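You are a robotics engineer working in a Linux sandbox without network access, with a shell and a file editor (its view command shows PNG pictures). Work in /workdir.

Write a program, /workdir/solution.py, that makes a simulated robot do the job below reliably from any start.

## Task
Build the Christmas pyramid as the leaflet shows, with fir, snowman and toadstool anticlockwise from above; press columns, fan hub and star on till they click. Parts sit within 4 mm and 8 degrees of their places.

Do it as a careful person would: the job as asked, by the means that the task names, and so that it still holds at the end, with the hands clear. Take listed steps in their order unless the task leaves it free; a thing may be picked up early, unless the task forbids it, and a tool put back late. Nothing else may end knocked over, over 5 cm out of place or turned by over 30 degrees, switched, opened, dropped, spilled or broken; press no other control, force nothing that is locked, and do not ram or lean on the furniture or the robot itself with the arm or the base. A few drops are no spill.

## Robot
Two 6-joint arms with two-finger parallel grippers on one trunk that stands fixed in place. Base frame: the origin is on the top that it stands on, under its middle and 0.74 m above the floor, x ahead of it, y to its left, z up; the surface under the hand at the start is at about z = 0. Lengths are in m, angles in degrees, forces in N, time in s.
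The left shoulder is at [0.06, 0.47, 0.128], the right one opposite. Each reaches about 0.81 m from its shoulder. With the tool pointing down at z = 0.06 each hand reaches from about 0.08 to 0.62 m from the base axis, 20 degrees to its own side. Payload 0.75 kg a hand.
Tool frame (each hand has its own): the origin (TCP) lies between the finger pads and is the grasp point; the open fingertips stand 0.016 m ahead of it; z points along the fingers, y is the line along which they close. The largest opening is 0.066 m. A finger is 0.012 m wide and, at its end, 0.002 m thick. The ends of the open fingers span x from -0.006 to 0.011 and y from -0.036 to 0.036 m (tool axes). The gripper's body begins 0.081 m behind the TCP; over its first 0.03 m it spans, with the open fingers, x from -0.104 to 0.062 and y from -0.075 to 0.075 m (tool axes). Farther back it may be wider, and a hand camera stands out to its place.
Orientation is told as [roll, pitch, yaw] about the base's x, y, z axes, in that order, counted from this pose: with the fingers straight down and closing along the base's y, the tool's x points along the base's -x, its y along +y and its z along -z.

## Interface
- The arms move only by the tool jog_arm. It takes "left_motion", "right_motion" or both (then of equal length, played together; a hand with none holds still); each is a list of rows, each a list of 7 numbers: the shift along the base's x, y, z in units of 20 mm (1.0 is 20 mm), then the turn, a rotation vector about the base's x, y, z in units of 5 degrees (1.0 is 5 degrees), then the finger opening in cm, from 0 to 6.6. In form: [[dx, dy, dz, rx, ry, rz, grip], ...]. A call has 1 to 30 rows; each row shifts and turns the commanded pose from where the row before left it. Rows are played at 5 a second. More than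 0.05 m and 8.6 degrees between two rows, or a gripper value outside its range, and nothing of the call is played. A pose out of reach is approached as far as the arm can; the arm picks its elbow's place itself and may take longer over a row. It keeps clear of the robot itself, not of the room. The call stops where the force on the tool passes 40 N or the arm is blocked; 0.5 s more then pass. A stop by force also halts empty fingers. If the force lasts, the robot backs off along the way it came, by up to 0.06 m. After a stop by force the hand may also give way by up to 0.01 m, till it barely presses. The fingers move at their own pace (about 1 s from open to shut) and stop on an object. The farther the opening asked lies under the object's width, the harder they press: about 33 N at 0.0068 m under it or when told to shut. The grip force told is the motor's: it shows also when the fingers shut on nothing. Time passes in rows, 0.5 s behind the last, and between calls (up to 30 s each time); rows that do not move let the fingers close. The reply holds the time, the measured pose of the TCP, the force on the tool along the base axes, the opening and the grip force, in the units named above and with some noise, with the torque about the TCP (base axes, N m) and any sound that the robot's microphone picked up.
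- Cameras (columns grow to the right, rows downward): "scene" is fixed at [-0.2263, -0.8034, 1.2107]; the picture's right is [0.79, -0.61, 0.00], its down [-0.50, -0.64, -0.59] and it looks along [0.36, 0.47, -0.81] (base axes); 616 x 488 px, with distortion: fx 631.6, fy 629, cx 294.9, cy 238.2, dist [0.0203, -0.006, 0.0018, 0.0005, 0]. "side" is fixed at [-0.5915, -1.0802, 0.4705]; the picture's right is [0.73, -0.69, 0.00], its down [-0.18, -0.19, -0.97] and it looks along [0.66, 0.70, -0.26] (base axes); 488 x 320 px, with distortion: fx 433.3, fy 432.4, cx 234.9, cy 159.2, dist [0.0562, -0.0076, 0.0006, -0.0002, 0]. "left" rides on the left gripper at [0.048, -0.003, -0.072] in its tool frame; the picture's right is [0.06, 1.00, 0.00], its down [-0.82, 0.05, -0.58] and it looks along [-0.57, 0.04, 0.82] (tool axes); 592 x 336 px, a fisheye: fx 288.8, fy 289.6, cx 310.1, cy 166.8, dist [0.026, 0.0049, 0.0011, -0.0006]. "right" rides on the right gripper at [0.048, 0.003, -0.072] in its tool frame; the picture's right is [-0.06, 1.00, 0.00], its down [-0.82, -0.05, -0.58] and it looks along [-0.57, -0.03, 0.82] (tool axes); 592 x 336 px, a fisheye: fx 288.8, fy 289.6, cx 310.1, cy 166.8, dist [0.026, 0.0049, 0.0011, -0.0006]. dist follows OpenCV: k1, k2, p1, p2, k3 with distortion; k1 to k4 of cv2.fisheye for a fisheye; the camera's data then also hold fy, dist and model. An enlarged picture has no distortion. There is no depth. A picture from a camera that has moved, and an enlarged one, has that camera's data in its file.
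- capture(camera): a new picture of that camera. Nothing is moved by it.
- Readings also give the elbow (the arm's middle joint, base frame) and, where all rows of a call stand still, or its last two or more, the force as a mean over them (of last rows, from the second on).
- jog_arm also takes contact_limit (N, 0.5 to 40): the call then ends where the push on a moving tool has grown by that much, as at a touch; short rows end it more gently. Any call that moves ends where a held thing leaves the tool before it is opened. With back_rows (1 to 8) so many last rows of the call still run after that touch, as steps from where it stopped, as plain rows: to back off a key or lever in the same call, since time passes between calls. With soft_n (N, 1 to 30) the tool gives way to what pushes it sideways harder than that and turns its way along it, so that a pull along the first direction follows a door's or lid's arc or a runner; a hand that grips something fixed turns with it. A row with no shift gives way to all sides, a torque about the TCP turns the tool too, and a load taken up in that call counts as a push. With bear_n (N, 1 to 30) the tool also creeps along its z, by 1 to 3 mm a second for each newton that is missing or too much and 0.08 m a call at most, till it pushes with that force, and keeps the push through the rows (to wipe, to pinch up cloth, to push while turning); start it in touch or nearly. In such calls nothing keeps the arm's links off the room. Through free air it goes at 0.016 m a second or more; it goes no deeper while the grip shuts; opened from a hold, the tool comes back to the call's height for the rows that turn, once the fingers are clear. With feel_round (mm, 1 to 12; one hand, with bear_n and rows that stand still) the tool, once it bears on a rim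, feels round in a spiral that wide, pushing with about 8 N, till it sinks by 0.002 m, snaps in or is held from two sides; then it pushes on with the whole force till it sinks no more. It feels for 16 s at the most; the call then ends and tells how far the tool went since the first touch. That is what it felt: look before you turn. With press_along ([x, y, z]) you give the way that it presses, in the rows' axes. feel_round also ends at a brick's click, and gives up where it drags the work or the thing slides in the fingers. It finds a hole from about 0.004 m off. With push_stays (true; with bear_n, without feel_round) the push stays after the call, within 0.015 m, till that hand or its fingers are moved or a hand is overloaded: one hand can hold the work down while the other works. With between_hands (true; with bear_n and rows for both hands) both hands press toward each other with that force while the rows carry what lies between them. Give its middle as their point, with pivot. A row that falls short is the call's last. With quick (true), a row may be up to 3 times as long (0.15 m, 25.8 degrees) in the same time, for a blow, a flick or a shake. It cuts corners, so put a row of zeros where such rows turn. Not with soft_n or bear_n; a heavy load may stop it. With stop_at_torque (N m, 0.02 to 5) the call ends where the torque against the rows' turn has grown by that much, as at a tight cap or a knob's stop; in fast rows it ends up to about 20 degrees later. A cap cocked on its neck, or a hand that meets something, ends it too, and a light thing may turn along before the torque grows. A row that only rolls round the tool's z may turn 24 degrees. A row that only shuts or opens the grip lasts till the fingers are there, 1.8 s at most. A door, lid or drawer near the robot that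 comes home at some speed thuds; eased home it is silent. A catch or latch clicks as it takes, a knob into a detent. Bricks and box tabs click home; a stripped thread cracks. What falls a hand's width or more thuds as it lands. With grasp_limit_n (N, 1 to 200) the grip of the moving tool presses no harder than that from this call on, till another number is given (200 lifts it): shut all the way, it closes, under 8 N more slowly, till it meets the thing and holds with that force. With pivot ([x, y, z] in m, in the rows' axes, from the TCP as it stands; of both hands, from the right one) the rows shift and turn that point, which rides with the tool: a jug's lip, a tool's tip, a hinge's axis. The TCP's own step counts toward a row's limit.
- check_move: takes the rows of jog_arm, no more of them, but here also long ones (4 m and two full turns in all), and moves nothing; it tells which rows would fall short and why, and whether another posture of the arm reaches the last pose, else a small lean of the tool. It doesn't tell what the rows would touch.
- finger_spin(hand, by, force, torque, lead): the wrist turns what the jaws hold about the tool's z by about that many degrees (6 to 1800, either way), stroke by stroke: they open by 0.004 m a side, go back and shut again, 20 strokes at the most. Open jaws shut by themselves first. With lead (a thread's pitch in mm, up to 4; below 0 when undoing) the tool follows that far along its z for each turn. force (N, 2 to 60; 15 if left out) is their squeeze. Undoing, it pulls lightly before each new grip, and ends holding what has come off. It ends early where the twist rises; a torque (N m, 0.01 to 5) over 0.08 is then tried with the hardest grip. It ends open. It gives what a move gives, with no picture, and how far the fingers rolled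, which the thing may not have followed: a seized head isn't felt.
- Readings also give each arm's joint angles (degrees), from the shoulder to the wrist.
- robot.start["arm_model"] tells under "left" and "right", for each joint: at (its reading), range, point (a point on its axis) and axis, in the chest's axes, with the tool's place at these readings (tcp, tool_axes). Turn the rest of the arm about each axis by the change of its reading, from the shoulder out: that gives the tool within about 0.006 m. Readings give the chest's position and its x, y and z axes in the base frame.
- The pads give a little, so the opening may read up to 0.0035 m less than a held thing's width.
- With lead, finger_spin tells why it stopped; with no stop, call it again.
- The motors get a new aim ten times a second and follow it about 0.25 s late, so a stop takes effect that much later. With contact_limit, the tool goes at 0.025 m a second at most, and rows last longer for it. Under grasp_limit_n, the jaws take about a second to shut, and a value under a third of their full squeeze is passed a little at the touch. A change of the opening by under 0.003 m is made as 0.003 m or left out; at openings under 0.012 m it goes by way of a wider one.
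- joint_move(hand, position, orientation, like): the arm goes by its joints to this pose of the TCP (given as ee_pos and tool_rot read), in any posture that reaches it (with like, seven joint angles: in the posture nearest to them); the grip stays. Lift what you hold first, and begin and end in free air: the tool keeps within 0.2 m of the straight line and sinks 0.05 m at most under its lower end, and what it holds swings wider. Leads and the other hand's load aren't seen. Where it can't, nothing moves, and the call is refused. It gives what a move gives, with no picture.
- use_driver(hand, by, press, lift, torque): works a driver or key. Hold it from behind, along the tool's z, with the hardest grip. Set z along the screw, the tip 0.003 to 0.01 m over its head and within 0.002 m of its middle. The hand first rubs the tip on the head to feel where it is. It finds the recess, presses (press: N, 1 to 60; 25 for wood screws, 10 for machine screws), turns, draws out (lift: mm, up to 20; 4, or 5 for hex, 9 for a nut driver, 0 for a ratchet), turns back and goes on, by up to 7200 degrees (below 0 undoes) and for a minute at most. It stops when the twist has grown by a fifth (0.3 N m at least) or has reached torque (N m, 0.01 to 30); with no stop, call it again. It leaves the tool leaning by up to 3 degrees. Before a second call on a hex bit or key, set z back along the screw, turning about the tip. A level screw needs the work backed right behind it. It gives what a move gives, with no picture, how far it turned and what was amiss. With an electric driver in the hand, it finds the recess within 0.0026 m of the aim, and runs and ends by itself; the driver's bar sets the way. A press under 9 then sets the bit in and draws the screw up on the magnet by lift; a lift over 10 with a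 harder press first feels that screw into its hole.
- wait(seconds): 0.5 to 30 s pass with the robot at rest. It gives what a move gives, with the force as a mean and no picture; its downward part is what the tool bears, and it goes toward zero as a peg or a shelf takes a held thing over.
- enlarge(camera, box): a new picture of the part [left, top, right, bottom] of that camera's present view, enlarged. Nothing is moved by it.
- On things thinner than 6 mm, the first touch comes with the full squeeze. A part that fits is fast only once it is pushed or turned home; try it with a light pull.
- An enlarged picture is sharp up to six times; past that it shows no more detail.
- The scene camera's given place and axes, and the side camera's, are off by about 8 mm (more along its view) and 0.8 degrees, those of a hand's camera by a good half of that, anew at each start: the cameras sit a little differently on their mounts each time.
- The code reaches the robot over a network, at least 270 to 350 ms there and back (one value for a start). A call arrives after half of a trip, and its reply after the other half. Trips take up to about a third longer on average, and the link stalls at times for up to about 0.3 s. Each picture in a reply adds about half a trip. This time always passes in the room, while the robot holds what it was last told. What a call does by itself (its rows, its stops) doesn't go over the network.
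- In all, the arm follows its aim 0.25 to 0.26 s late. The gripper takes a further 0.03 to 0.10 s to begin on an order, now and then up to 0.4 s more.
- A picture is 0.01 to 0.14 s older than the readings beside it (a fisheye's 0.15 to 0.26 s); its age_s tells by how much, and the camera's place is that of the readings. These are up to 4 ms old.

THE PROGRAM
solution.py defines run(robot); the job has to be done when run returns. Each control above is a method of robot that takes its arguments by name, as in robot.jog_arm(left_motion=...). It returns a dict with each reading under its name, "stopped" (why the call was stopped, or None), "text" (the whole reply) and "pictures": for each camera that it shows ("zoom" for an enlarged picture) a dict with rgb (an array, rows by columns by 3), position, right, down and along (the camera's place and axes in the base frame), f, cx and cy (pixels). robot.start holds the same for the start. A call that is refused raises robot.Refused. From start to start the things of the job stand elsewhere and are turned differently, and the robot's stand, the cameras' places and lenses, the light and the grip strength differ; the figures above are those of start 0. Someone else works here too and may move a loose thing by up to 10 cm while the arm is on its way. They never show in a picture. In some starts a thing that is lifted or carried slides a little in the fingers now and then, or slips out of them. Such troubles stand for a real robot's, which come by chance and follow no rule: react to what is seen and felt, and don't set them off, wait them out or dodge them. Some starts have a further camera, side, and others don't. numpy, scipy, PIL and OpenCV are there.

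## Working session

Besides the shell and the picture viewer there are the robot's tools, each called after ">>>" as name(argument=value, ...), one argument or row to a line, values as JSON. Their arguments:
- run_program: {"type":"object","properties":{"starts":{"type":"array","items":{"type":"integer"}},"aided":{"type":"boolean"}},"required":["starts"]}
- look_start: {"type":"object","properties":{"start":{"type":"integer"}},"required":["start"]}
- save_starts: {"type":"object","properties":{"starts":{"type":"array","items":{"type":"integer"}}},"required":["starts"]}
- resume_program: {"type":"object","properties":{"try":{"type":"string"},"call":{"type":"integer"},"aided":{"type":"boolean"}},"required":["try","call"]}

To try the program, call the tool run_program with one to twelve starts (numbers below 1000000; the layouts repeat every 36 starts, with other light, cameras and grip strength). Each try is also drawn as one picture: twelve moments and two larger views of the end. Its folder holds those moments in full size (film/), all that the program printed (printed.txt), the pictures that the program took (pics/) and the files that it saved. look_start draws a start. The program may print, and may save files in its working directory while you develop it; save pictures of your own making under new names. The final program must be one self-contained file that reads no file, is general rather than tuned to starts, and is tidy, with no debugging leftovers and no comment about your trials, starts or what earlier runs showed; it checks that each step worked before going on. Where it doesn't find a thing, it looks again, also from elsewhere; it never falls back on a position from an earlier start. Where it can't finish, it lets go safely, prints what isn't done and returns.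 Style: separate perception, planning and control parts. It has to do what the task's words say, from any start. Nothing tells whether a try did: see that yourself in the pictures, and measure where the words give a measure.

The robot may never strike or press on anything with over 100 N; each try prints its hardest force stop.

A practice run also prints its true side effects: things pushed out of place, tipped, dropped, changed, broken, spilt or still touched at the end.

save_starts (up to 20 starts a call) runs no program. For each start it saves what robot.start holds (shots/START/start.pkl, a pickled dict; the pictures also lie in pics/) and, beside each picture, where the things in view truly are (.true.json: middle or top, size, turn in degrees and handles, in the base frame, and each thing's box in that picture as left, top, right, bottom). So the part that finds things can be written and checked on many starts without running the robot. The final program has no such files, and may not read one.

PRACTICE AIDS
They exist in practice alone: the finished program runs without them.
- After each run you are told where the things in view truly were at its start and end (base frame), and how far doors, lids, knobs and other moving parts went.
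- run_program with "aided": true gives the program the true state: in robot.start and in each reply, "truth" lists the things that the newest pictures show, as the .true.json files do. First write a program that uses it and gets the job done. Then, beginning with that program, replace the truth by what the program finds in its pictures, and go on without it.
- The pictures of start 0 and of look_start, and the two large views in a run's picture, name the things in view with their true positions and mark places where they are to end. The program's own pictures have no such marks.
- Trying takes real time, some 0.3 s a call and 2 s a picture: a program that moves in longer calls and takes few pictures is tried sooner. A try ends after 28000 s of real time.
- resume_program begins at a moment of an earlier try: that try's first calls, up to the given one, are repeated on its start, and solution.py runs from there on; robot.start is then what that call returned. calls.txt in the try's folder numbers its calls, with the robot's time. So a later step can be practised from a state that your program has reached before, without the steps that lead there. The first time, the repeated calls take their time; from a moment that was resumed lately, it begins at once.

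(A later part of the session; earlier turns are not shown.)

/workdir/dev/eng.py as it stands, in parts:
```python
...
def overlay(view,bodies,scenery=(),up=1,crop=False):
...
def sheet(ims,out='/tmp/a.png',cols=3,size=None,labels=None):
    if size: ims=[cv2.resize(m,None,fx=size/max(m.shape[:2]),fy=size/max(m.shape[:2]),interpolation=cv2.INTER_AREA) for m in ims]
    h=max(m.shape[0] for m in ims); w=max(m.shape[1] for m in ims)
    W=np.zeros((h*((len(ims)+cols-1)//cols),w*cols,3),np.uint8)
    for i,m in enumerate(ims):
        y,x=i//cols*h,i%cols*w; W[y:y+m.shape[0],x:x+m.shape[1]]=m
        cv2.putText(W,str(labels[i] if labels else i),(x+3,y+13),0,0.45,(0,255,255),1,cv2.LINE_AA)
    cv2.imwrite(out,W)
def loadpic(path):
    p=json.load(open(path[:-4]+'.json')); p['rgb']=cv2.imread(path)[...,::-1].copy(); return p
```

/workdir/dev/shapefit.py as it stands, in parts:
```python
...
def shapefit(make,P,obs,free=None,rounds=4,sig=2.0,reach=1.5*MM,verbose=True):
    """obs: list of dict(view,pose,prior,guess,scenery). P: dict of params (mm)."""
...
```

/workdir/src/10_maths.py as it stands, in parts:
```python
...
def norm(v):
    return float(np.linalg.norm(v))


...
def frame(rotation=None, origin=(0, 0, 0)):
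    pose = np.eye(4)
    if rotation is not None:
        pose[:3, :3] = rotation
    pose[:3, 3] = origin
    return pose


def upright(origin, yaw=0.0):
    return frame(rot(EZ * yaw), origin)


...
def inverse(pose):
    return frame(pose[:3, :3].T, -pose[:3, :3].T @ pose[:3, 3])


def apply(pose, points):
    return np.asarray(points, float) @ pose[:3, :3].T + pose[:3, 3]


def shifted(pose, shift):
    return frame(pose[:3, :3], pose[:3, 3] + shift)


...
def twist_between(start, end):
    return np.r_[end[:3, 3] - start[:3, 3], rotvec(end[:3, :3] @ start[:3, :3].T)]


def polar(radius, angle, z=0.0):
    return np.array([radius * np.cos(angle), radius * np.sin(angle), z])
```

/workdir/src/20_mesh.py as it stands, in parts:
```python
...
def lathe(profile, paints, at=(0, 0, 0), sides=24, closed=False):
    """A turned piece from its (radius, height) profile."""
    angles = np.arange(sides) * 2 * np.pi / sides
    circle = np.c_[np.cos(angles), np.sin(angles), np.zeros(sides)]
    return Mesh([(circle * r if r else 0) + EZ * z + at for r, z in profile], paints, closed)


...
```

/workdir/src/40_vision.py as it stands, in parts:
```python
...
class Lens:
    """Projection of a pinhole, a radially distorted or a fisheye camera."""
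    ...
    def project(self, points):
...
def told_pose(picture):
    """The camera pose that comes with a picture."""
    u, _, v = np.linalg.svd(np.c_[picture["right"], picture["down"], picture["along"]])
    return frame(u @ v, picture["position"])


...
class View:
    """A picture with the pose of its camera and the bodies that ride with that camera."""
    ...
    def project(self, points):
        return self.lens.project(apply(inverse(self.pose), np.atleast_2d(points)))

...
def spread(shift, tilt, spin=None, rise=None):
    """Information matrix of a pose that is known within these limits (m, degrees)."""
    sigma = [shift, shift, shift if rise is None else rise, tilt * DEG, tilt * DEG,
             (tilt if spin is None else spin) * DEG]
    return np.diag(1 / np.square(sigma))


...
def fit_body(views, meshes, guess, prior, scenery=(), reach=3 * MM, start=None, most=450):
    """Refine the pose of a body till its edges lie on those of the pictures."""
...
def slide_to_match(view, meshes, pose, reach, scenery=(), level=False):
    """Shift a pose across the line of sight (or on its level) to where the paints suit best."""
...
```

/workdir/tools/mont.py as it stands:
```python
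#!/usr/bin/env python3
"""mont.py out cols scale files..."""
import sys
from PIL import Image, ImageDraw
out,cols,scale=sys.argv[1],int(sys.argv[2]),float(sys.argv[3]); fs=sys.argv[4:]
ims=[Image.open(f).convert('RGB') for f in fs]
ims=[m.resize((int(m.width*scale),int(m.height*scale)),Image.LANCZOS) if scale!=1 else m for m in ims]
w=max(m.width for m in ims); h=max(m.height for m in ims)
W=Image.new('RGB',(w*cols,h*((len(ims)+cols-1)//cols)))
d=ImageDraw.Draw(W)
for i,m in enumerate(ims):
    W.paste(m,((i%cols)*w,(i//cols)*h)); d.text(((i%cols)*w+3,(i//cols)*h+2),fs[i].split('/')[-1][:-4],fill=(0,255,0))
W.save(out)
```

View /tmp/a.png

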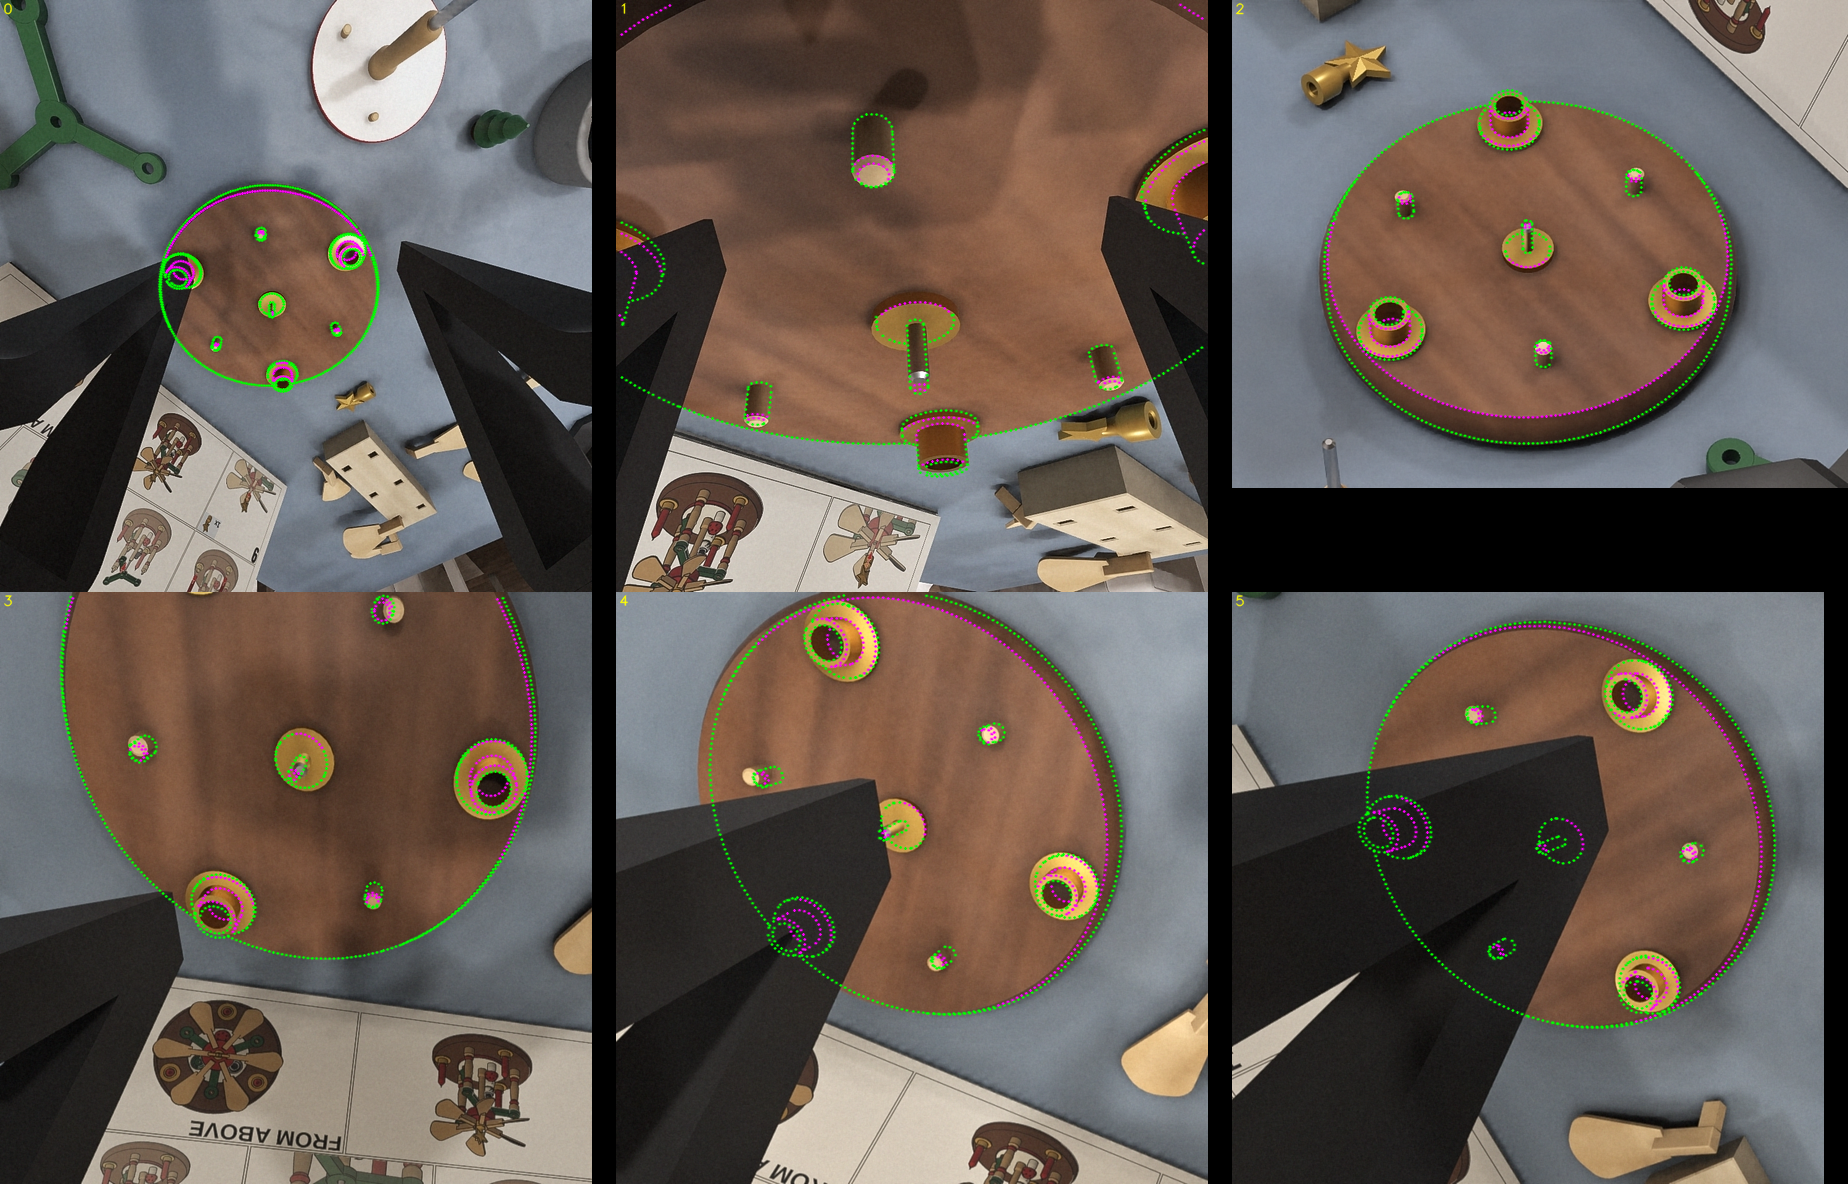

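```bash
cd /workdir/src; cat > 50_chain.py <<'E'
# ----------------------------------------------------------------------------
# Planning: the arm's joints
# ----------------------------------------------------------------------------

def about(axis, angles):
    """Rotation matrices about the y (1) or z (2) axis."""
    angles = np.asarray(angles, float)
    i, j = ((2, 0), (0, 1))[axis - 1]
    turn = np.zeros(angles.shape + (3, 3))
    turn[..., axis, axis] = 1
    turn[..., i, i] = turn[..., j, j] = np.cos(angles)
    turn[..., j, i] = np.sin(angles)
    turn[..., i, j] = -np.sin(angles)
    return turn


class Chain:
    """Waist, shoulder, elbow and a spherical wrist, measured from the robot's arm model."""

    AXES = (2, 1, 1, 2, 1, 2)

    def __init__(self, model, chest):
        used = [i for i, axis in enumerate(model["axis"]) if norm(axis) > 0.5]
        points = np.array(model["point"])[used] + chest
        sense = np.array([1.0 if axis == 1 else np.sign(model["axis"][0][2]) for axis in self.AXES])
        self.limits = np.sort(np.array(model["range"])[used] * DEG * sense[:, None], 1)
        self.shoulder = points[1]
        waist, lift = np.array(model["at"])[used][:2] * DEG * sense[:2]
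        self.upper = (points[2] - points[1]) @ about(2, waist) @ about(1, lift) * [1, 0, 1]
        self.fore = norm(points[4] - points[2])
        self.hand = norm(np.array(model["tcp"]) + chest - points[4])

    def links(self, joints):
        """Axes of the joints, the points that they pass through, and the pose of the tool."""
        turn, turns = np.eye(3), []
        for axis, angle in zip(self.AXES, joints):
            turn = turn @ about(axis, angle)
            turns.append(turn)
        elbow = self.shoulder + turns[1] @ self.upper
        wrist = elbow + turns[2][:, 2] * self.fore
        axes = np.array([each[:, axis] for each, axis in zip(turns, self.AXES)])
        points = np.array([self.shoulder, self.shoulder, elbow, wrist, wrist, wrist])
        return axes, points, frame(turn, wrist + turn[:, 2] * self.hand)

    def forward(self, joints):
        return self.links(joints)[2]

    def jacobian(self, joints):
        axes, points, tool = self.links(joints)
        return np.c_[np.cross(axes, tool[:3, 3] - points), axes].T

    def solve(self, pose):
        """Joint angles for tool poses, elbow up; NaN where the arm is too short."""
        reach = pose[..., :3, 3] - self.hand * pose[..., :3, 2] - self.shoulder
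        waist = np.arctan2(reach[..., 1], reach[..., 0])
        length, upper = np.linalg.norm(reach, axis=-1), norm(self.upper)
        slant = np.arctan2(np.hypot(reach[..., 0], reach[..., 1]), reach[..., 2])
        crook = np.arctan2(self.upper[0], self.upper[2])
        with np.errstate(invalid="ignore"):
            lift = slant - crook - np.arccos((upper ** 2 + length ** 2 - self.fore ** 2) / (2 * upper * length))
            bend = crook + np.arccos((length ** 2 - upper ** 2 - self.fore ** 2) / (2 * upper * self.fore))
        rest = np.swapaxes(about(2, waist) @ about(1, lift + bend), -1, -2) @ pose[..., :3, :3]
        return np.stack([waist, lift, bend, np.arctan2(rest[..., 1, 2], rest[..., 0, 2]),
                         np.arccos(np.clip(rest[..., 2, 2], -1, 1)),
                         np.arctan2(rest[..., 2, 1], -rest[..., 2, 0])], -1)

    def leeway(self, joints):
        """Least distance of any joint from its stop or from a singular posture (radians)."""
        low, high = self.limits.T.copy()
        low[2], low[4] = 16 * DEG, 10 * DEG
        low[3], high[3] = -130 * DEG, 130 * DEG
        return np.nan_to_num(np.minimum(joints - low, high - joints).min(-1), nan=-1.0)


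E
cat > ../dev/ex.py <<'E'
"""exploration helpers v2"""
from eng import *
T0=time.time()
def toolpose(r,h): return frame(Rotation.from_euler('xyz',r[h+'_tool_rot'],degrees=True).as_matrix()@TOOL_DOWN,r[h+'_ee_pos'])
def ori(yaw,pitch,roll=0): return rot(EZ*yaw*DEG)@rot(EY*pitch*DEG)@rot(EX*roll*DEG)@TOOL_DOWN
class A:
    def __init__(s,robot,h,log,limit=600):
        s.rb=robot; s.h=h; s.r=robot.start; s.cmd=toolpose(s.r,h); s.grip=6.6; s.log=log; s.limit=limit
        s.ch=Chain(s.r['arm_model'][h],np.array([0,0,0.128])); s.pic=s.r['pictures'][h]; s.mount=inverse(s.cmd)@told_pose(s.pic); s.lens=Lens(s.pic)
    def pose(s): return toolpose(s.r,s.h)
    def ok(s,G): return s.ch.leeway(s.ch.solve(G))>2*DEG
    def rows(s,poses):
        out=[];c=s.cmd
        for G in poses:
            t=twist_between(c,G); out.append([float(x) for x in np.r_[t[:3]/0.02,t[3:]/DEG/5,s.grip]]); c=G
        return out
    def path(s,*Gs):
        ps=[];c=s.cmd
        for G in Gs:
            a,b=s.ch.solve(c),s.ch.solve(G); t=twist_between(c,G)
            n=int(np.ceil(max(norm(t[:3])/0.03,np.abs(b-a).max()/DEG/5,norm(t[3:])/DEG/5.5,1)))
            ps+=[s.ch.forward(a+(b-a)*k/n) for k in range(1,n+1)]; c=G
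        return ps
    def play(s,ps,**k):
        if time.time()-T0>s.limit: raise TimeoutError
        for i in range(0,len(ps),30):
            s.r=s.rb.jog_arm(**{s.h+'_motion':s.rows(ps[i:i+30])},**k); s.cmd=ps[i:i+30][-1]
            if s.r['stopped'] or 'out of reach' in s.r['text']:
                print('STOP',s.r['stopped'],[l for l in s.r['text'].split('\n') if 'out of' in l]); s.cmd=s.pose(); return False
        return True
    def go(s,*Gs,still=1,**k):
        ps=s.path(*Gs); return s.play(ps+ps[-1:]*still,**k)
    def setgrip(s,g,**k): s.grip=g; return s.play([s.cmd],**k)
    def az(s,P): return np.degrees(np.arctan2(P[1]-s.ch.shoulder[1],P[0]-s.ch.shoulder[0]))
    def lookpose(s,P,dist,yaw,pitch,roll=0,up=0):
        R=ori(yaw,pitch,roll); d=R@s.mount[:3,:3]@np.array([0,-np.sin(up*DEG),np.cos(up*DEG)])
        return frame(R,np.asarray(P)-d*dist-R@s.mount[:3,3])
    def lift(s,G,z):
        for k in range(12):
            U=shifted(G,[0,0,max(0,z-k*0.01-G[2,3])])
            if s.ok(U): return U
        return G
    def park(s): s.go(s.lift(s.cmd,0.25),frame(ori(0,-10),[0.33,s.ch.shoulder[1]*1.06,0.28]))
    def shot(s,P,size,name,**extra):
        C=s.pose()@s.mount; uv=s.lens.project(apply(inverse(C),[P]))[0]; w=min(167,size/norm(C[:3,3]-P)*289/2)
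        uv=np.clip(uv,[w,w],[592-w,336-w]); box=[int(max(0,uv[0]-w)),int(max(0,uv[1]-w)),int(min(592,uv[0]+w)),int(min(336,uv[1]+w))]
        z=s.rb.enlarge(camera=s.h,box=box)['pictures']['zoom']
        s.log.append(dict(name=name,hand=s.h,r=s.r,zoom=z,cmd=s.cmd.copy(),P=P,**extra))
    def full(s,name):
        s.log.append(dict(name=name,hand=s.h,r=s.r,zoom=s.rb.capture(camera=s.h)['pictures'][s.h],cmd=s.cmd.copy()))
    def view(s,P,dist,yaw,pitch,size,name,up=0.22,roll=0,off=0):
        G=s.lookpose(P,dist,yaw,pitch,roll,off)
        if not s.ok(G): print('no',name); return
        s.go(s.lift(s.cmd,up),s.lift(G,up),G,still=2); s.shot(np.array(P),size,name)
def truths(robot):
    t={}
    for x in robot.start['truth']: t.setdefault(x['name'].split()[-1],[]).append(np.array(x['centre']))
    return t
E
cd ..; cat > solution.py <<'E'
import sys; sys.path.insert(0,'/workdir/dev')
from ex import *
def run(robot):
    log=[]
    try: main(robot,log)
    finally: pickle.dump(log,open('log.pkl','wb'))
def main(robot,log):
    R=A(robot,'right',log); L=A(robot,'left',log); t=truths(robot); B=t['base'][0]
    L.park()
    for n,d,s in [('snowman',0.15,0.09),('toadstool',0.15,0.09),('fir',0.15,0.09)]:
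        P=t[n][0]; R.view(P,d,R.az(P),-30,s,n)
    P=t['turntable'][0]; R.view(P,0.2,R.az(P),-25,0.19,'turntable')
    P=t['taper'][0]; R.view(P,0.16,R.az(P)-20,-30,0.11,'taper')
    P=t['column'][0]; R.view(P,0.16,R.az(P)-5,-42,0.16,'column')
    P=t['yoke'][0]; R.view(P,0.2,R.az(P),5,0.19,'yoke')
    R.park()
    L.view(B,0.2,L.az(B),-25,0.25,'base')
    L.view(B,0.14,L.az(B),-22,0.08,'base')
    L.view(np.array([0.18,0.16,0.01]),0.14,L.az([0.18,0.16]),-15,0.07,'hub')
    rng=np.random.default_rng(0)
    for a,o in ((L,R),(R,L)):
        o.park()
        a.go(a.lift(a.cmd,0.22),a.lookpose(B,0.3,a.az(B),0,0,12))
        for g in (6.6,4.5,2.5,1.2,0):
            a.setgrip(g); a.play([a.cmd]*2); a.full('finger'); a.shot(a.pose()[:3,3]+a.pose()[:3,2]*0.008,0.035 if g<2 else 0.05 if g<3 else 0.1,'fingerz')
        a.setgrip(6.6)
        n=0
        for k in range(3000):
            G=a.lookpose(B,rng.uniform(0.22,0.36),a.az(B)+rng.uniform(-110,110),rng.uniform(-25,30),rng.uniform(-25,25),rng.uniform(5,15))
            if G[2,3]>0.16 and 0.17<G[0,3]<0.38 and a.ok(G) and min(p[2,3] for p in a.path(G))>0.15:
                if a.go(G,still=2): a.shot(B,0.25,'cal')
                n+=1
                if n==24: break
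        if a is R:
            G=a.lookpose(B,0.26,a.az(B),0,0,12); a.go(G); q=a.ch.solve(G)
            for j,st in enumerate([0.3,0.3,0.4,0.8,0.6,0.8]):
                for k in [6,5,4,3,2,1,0,-6,-5,-4,-3,-2,-1,0]:
                    qq=q.copy(); qq[j]+=k*st*DEG; a.go(a.ch.forward(qq),still=2); a.shot(B,0.25,'hyst',j=j,k=k*st)
E
```

```text
(no output)
```

>>> run_program(
  starts=[0],
  aided=true,
)

```text
start 0: the program ran to its end; ended at 490 s after 333 calls; force stops 0; side effects: none; picture: runs/008_start0/film.png
truly, at the start (base frame, m): round pyramid base middle [0.318, -0.042, 0.023], turned -90.0 degrees; spindle turntable middle [0.136, -0.144, 0.068], turned -100.0 degrees; little fir middle [0.082, -0.054, 0.028], turned 179.0 degrees; little snowman middle [0.164, -0.294, 0.026], turned -10.0 degrees; little toadstool middle [0.2, -0.526, 0.021], turned 90.0 degrees; thin taper middle [0.377, -0.455, 0.04], turned -94.0 degrees; thin taper middle [0.432, -0.459, 0.04], turned -94.0 degrees; thin taper middle [0.487, -0.462, 0.04], turned -94.0 degrees; three-armed yoke middle [0.374, -0.258, 0.006], turned -94.0 degrees; fan vane middle [0.237, 0.387, 0.008], turned -71.0 degrees; fan vane middle [0.427, 0.34, 0.03], turned 0.0 degrees; fan vane middle [0.123, 0.239, 0.008], turned 178.0 degrees; fan vane middle [0.429, 0.236, 0.008], turned 69.0 degrees; fan vane middle [0.267, 0.268, 0.008], turned 153.0 degrees; fan vane middle [0.464, 0.425, 0.008], turned 10.0 degrees; turned column middle [0.38, -0.399, 0.078], turned -94.0 degrees
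truly, at the end (base frame, m): round pyramid base middle [0.318, -0.042, 0.023], turned -90.0 degrees; spindle turntable middle [0.136, -0.144, 0.068], turned -100.0 degrees; little fir middle [0.082, -0.054, 0.028], turned 179.0 degrees; little snowman middle [0.164, -0.294, 0.026], turned -10.0 degrees; little toadstool middle [0.2, -0.526, 0.021], turned 90.0 degrees; thin taper middle [0.377, -0.455, 0.04], turned -94.0 degrees; thin taper middle [0.432, -0.459, 0.04], turned -94.0 degrees; thin taper middle [0.487, -0.462, 0.04], turned -94.0 degrees; three-armed yoke middle [0.374, -0.258, 0.006], turned -94.0 degrees; fan vane middle [0.237, 0.387, 0.008], turned -71.0 degrees; fan vane middle [0.427, 0.34, 0.03], turned 0.0 degrees; fan vane middle [0.123, 0.239, 0.008], turned 178.0 degrees; fan vane middle [0.429, 0.236, 0.008], turned 69.0 degrees; fan vane middle [0.267, 0.268, 0.008], turned 153.0 degrees; fan vane middle [0.464, 0.425, 0.008], turned 10.0 degrees; turned column middle [0.38, -0.399, 0.078], turned -94.0 degrees
STOP None ["right hand out of reach, approached as far as the arm can: row 21 (row 21: the arm would meet the robot's body; short by 0.021 m and 0.0 degrees)"]
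STOP None ["right hand out of reach, approached as far as the arm can: row 12 (row 12: the arm would meet the robot's body; short by 0.005 m and 2.0 degrees)"]
STOP None ["right hand out of reach, approached as far as the arm can: row 3 (row 3: the arm would meet the robot's body; short by 0.022 m and 4.0 degrees)"]
STOP None ["right hand out of reach, approached as far as the arm can: row 2 (row 2: the arm would meet the robot's body; short by 0.014 m and 4.0 degrees)"]
STOP None ["left hand out of reach, approached as far as the arm can: row 4 (row 4: the arm would meet the robot's body; short by 0.002 m and 5.0 degrees)"]
STOP None ["left hand out of reach, approached as far as the arm can: row 4 (row 4: the arm would meet the robot's body; short by 0.005 m and 5.0 degrees)"]
STOP None ["left hand out of reach, approached as far as the arm can: row 1 (row 1: the arm would meet the robot's body; short by 0.007 m and 2.0 degrees)"]
STOP None ["left hand out of reach, approached as far as the arm can: row 2 (row 2: the arm would meet the robot's body; short by 0.003 m and 5.0 degrees)"]
```

```bash
cd /workdir; python3 tools/mont.py /tmp/a.png 4 0.8 $(ls runs/008*/pics/*{zoom,left}.png | sort | grep -v 000_ | head -20 | sed -n '1,11p;14p;15p;16p;19p;20p')
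```

```text
(no output)
```

View /tmp/a.png

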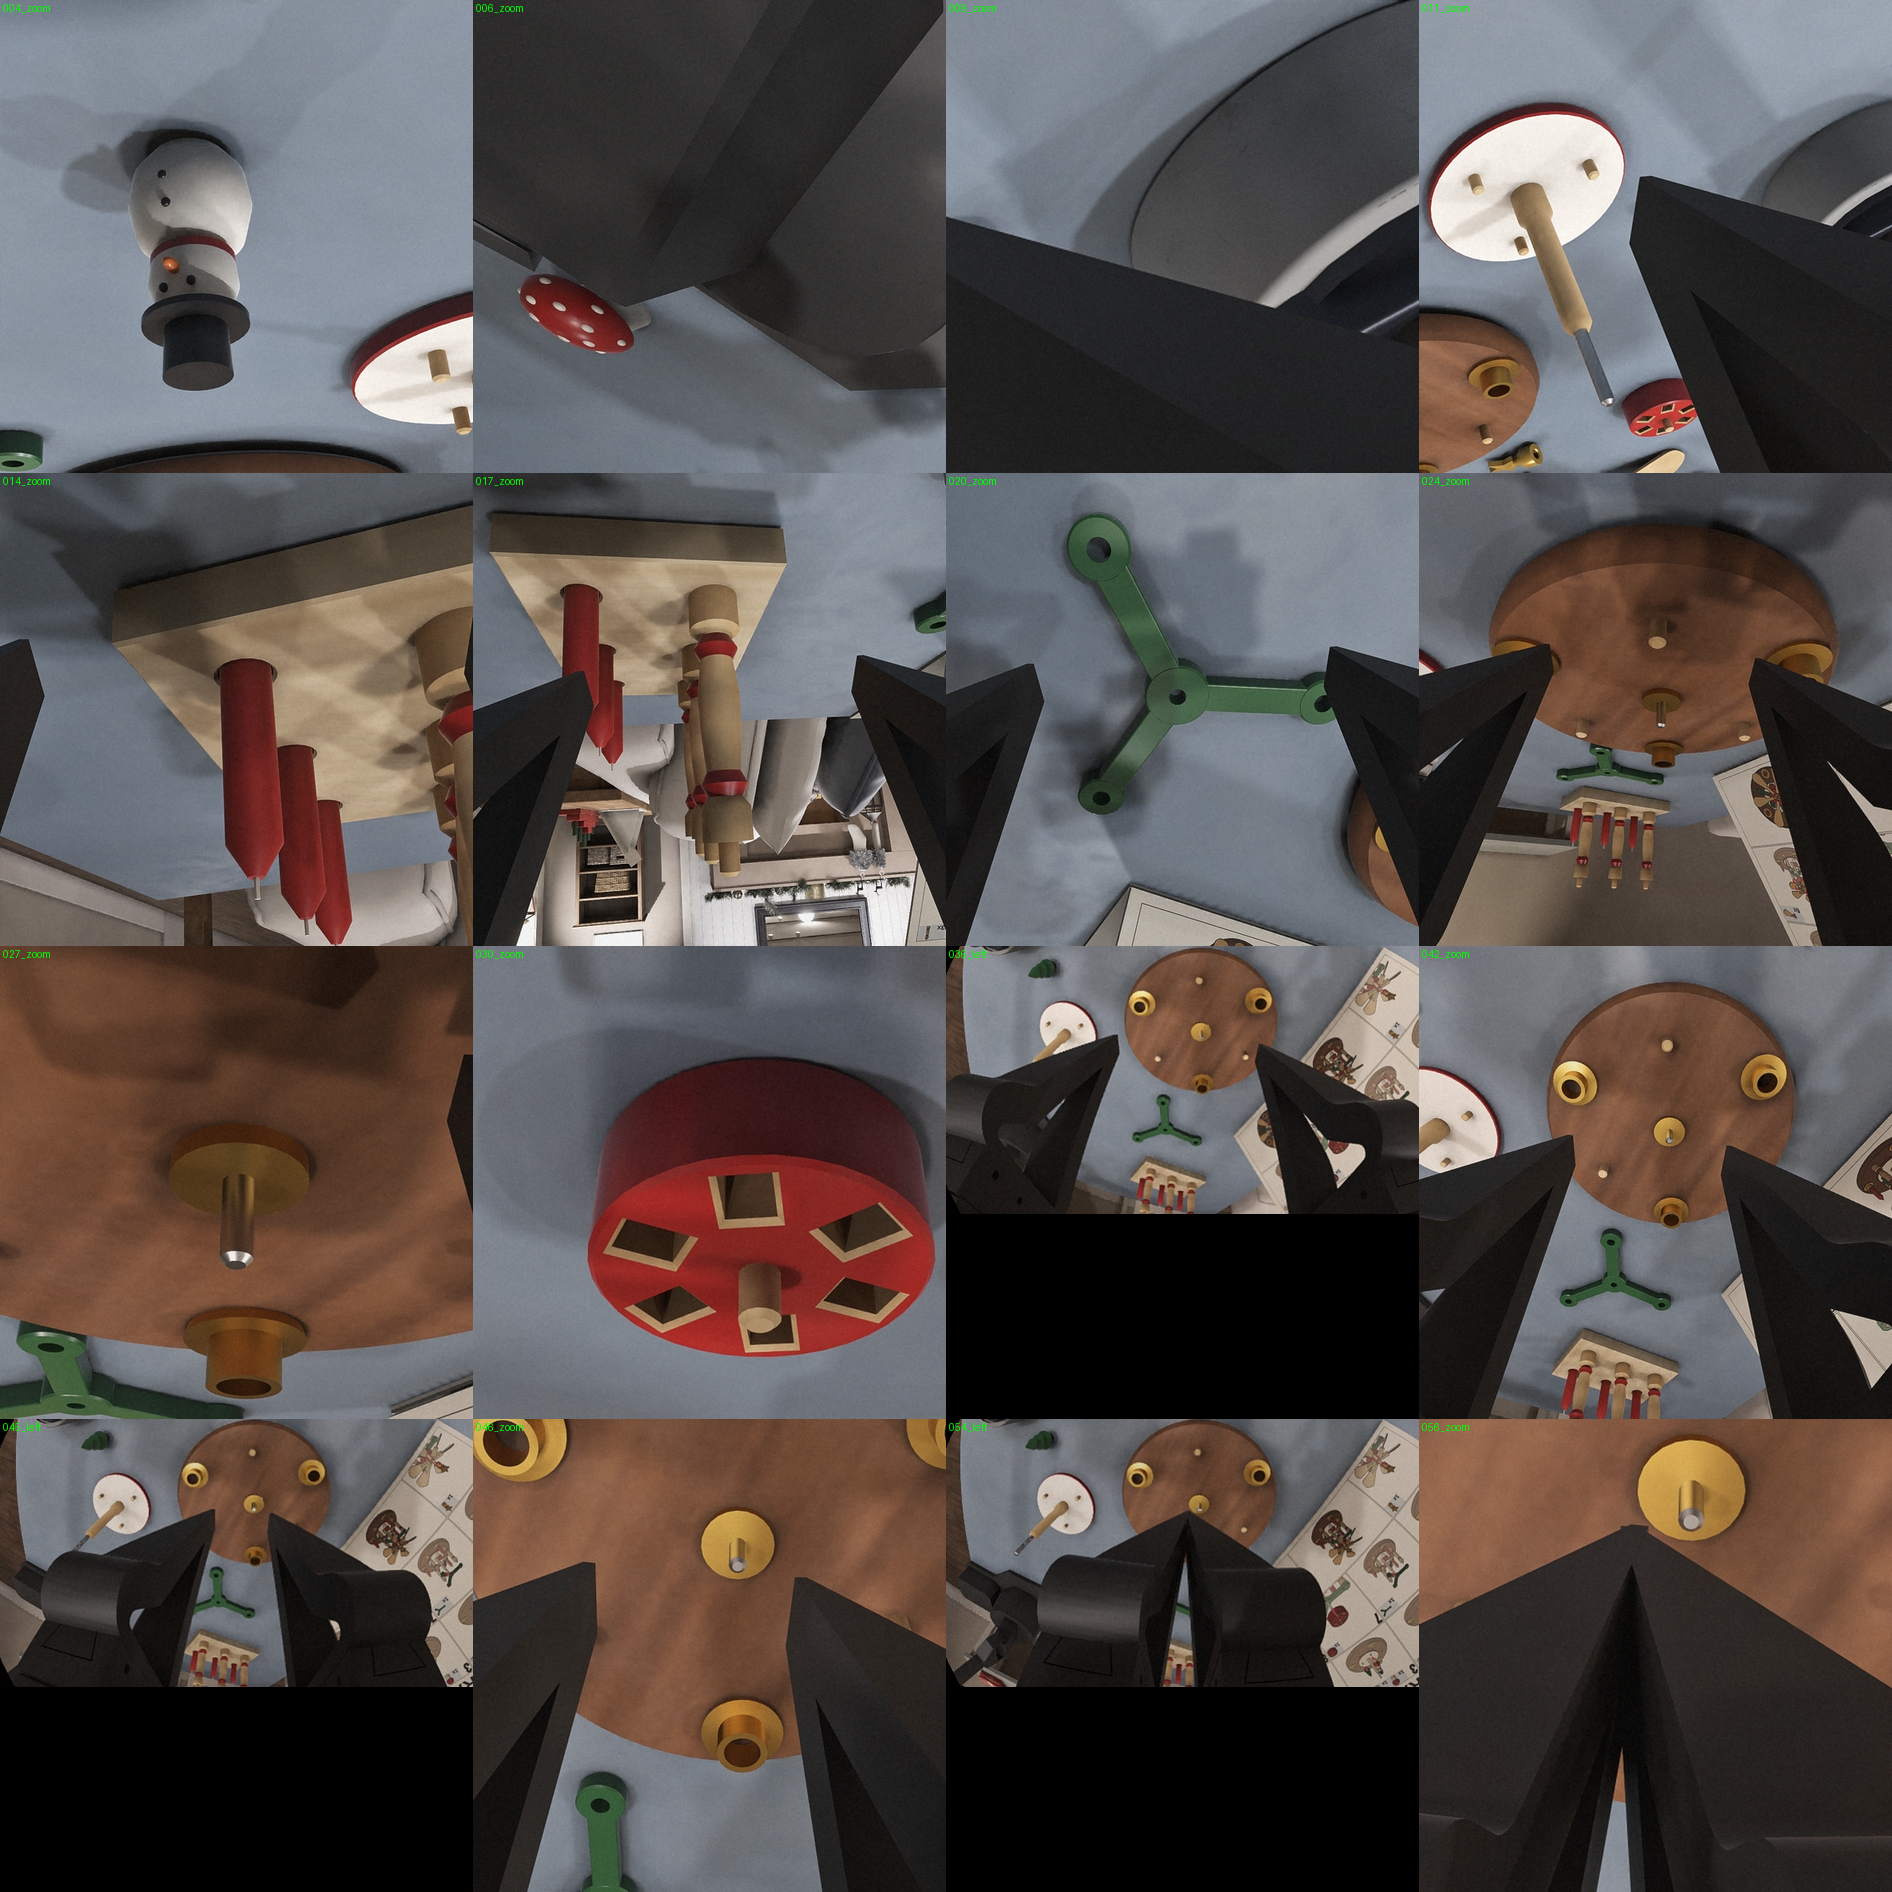

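```bash
cd /workdir/dev; cat > t1.py <<'E'
from ex import *
L=pickle.load(open('/workdir/runs/008_start0/log.pkl','rb'))
e=[e for e in L if e['name']=='finger' and e['hand']=='right']
ims=[]
for x in (e[0],e[2]):
    im=x['zoom']['rgb'][...,::-1]; im=(255*(im/255.)**0.55).astype(np.uint8); im=cv2.resize(im,None,fx=2.5,fy=2.5,interpolation=cv2.INTER_CUBIC)
    for u in range(0,592,50):
        for v in range(0,336,50): cv2.circle(im,(int(u*2.5),int(v*2.5)),2,(0,255,0),-1); cv2.putText(im,f'{u},{v}',(int(u*2.5)+3,int(v*2.5)),0,0.35,(0,255,0))
    ims.append(im[200:]); print(x['r']['right_finger_gap'])
sheet(ims,cols=1)
E
python3 t1.py; cat > f_base2.py <<'E'
from f_base import *
def make(P):
    g=type('P',(),P); h=g.h
    ms=[lathe([(0,0),(g.R0,0),(g.R,g.hb),(g.R,g.hc),(g.Rt,h),(0,h)],BROWN,sides=64)]
    ms.append(lathe([(0,h),(g.wr,h),(g.wr,g.wh),(0,g.wh)],GOLD))
    ms.append(lathe([(0,g.wh),(g.pr,g.wh),(g.pr,g.ph-g.pc),(g.pt,g.ph),(0,g.ph)],STEEL,sides=16))
    for k in range(3):
        a=k*120*DEG
        ms.append(lathe([(0,h),(g.gr,h),(g.gr,g.gh-g.gc),(g.gt,g.gh),(0,g.gh)],WOOD,at=polar(g.gR,a),sides=16))
        ms.append(lathe([(0,h),(g.dr,h),(g.dr,g.dh),(g.cr,g.dh),(g.cr,g.ch),(g.ci,g.ch),(g.ci,g.dh),(0,g.dh)],[GOLD]*5+[HOLLOW]*2,at=polar(g.cR,a+60*DEG)))
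    return ms
P.update(R0=104,hb=2,R=105,hc=14,Rt=101,h=22,wh=25,ph=43,gh=35,dh=24,ch=37.5,dr=17)
L=pickle.load(open('/workdir/runs/008_start0/log.pkl','rb'))
obs=[]; ms=make(P)
pics=[e['zoom'] for e in L if e['name'] in('base','cal')]+[loadpic(f'/workdir/runs/004_start0/pics/{n}_zoom.png') for n in ['007']]+[loadpic('/workdir/runs/002_start0/pics/006_zoom.png')]
for pic in pics:
    v=View(pic,told_pose(pic)); G=upright([.318,-.042,0],0); S,sc=slide_to_match(v,ms,G,0.04)
    f=fit_body([v],ms,G,spread(0.03,5,20),reach=8*MM,start=S)
    if f.quality>0.35: obs.append(dict(view=v,pose=f.pose,guess=G,prior=spread(0.03,5,20)))
print(len(obs),len(pics))
P=shapefit(make,P,obs,free=[k for k in P if k not in('R',)],rounds=6)
sheet([overlay(o['view'],[(make(P),o['pose'])]) for o in obs[:4]+obs[-2:]],'/tmp/b.png')
E
timeout 500 python3 f_base2.py
```

```text
0.066
0.025
48 48
q [0.53 0.72 0.78 0.92]
hc=12.12(?0.7), Rt=100.26, h=21.69(?0.7), wr=12.92, wh=25.50(?0.7), pr=2.50, ph=42.36(?0.7), pc=0.96(?0.2), pt=1.78, gr=3.91, gh=33.19(?0.7), gc=0.61(?0.2), gt=4.05, gR=68.50, dr=16.88, dh=24.60(?0.7), cr=10.11, ch=37.36(?0.7), ci=7.04, cR=83.41, R0=102.33(?0.4), hb=4.40(?0.7)
```

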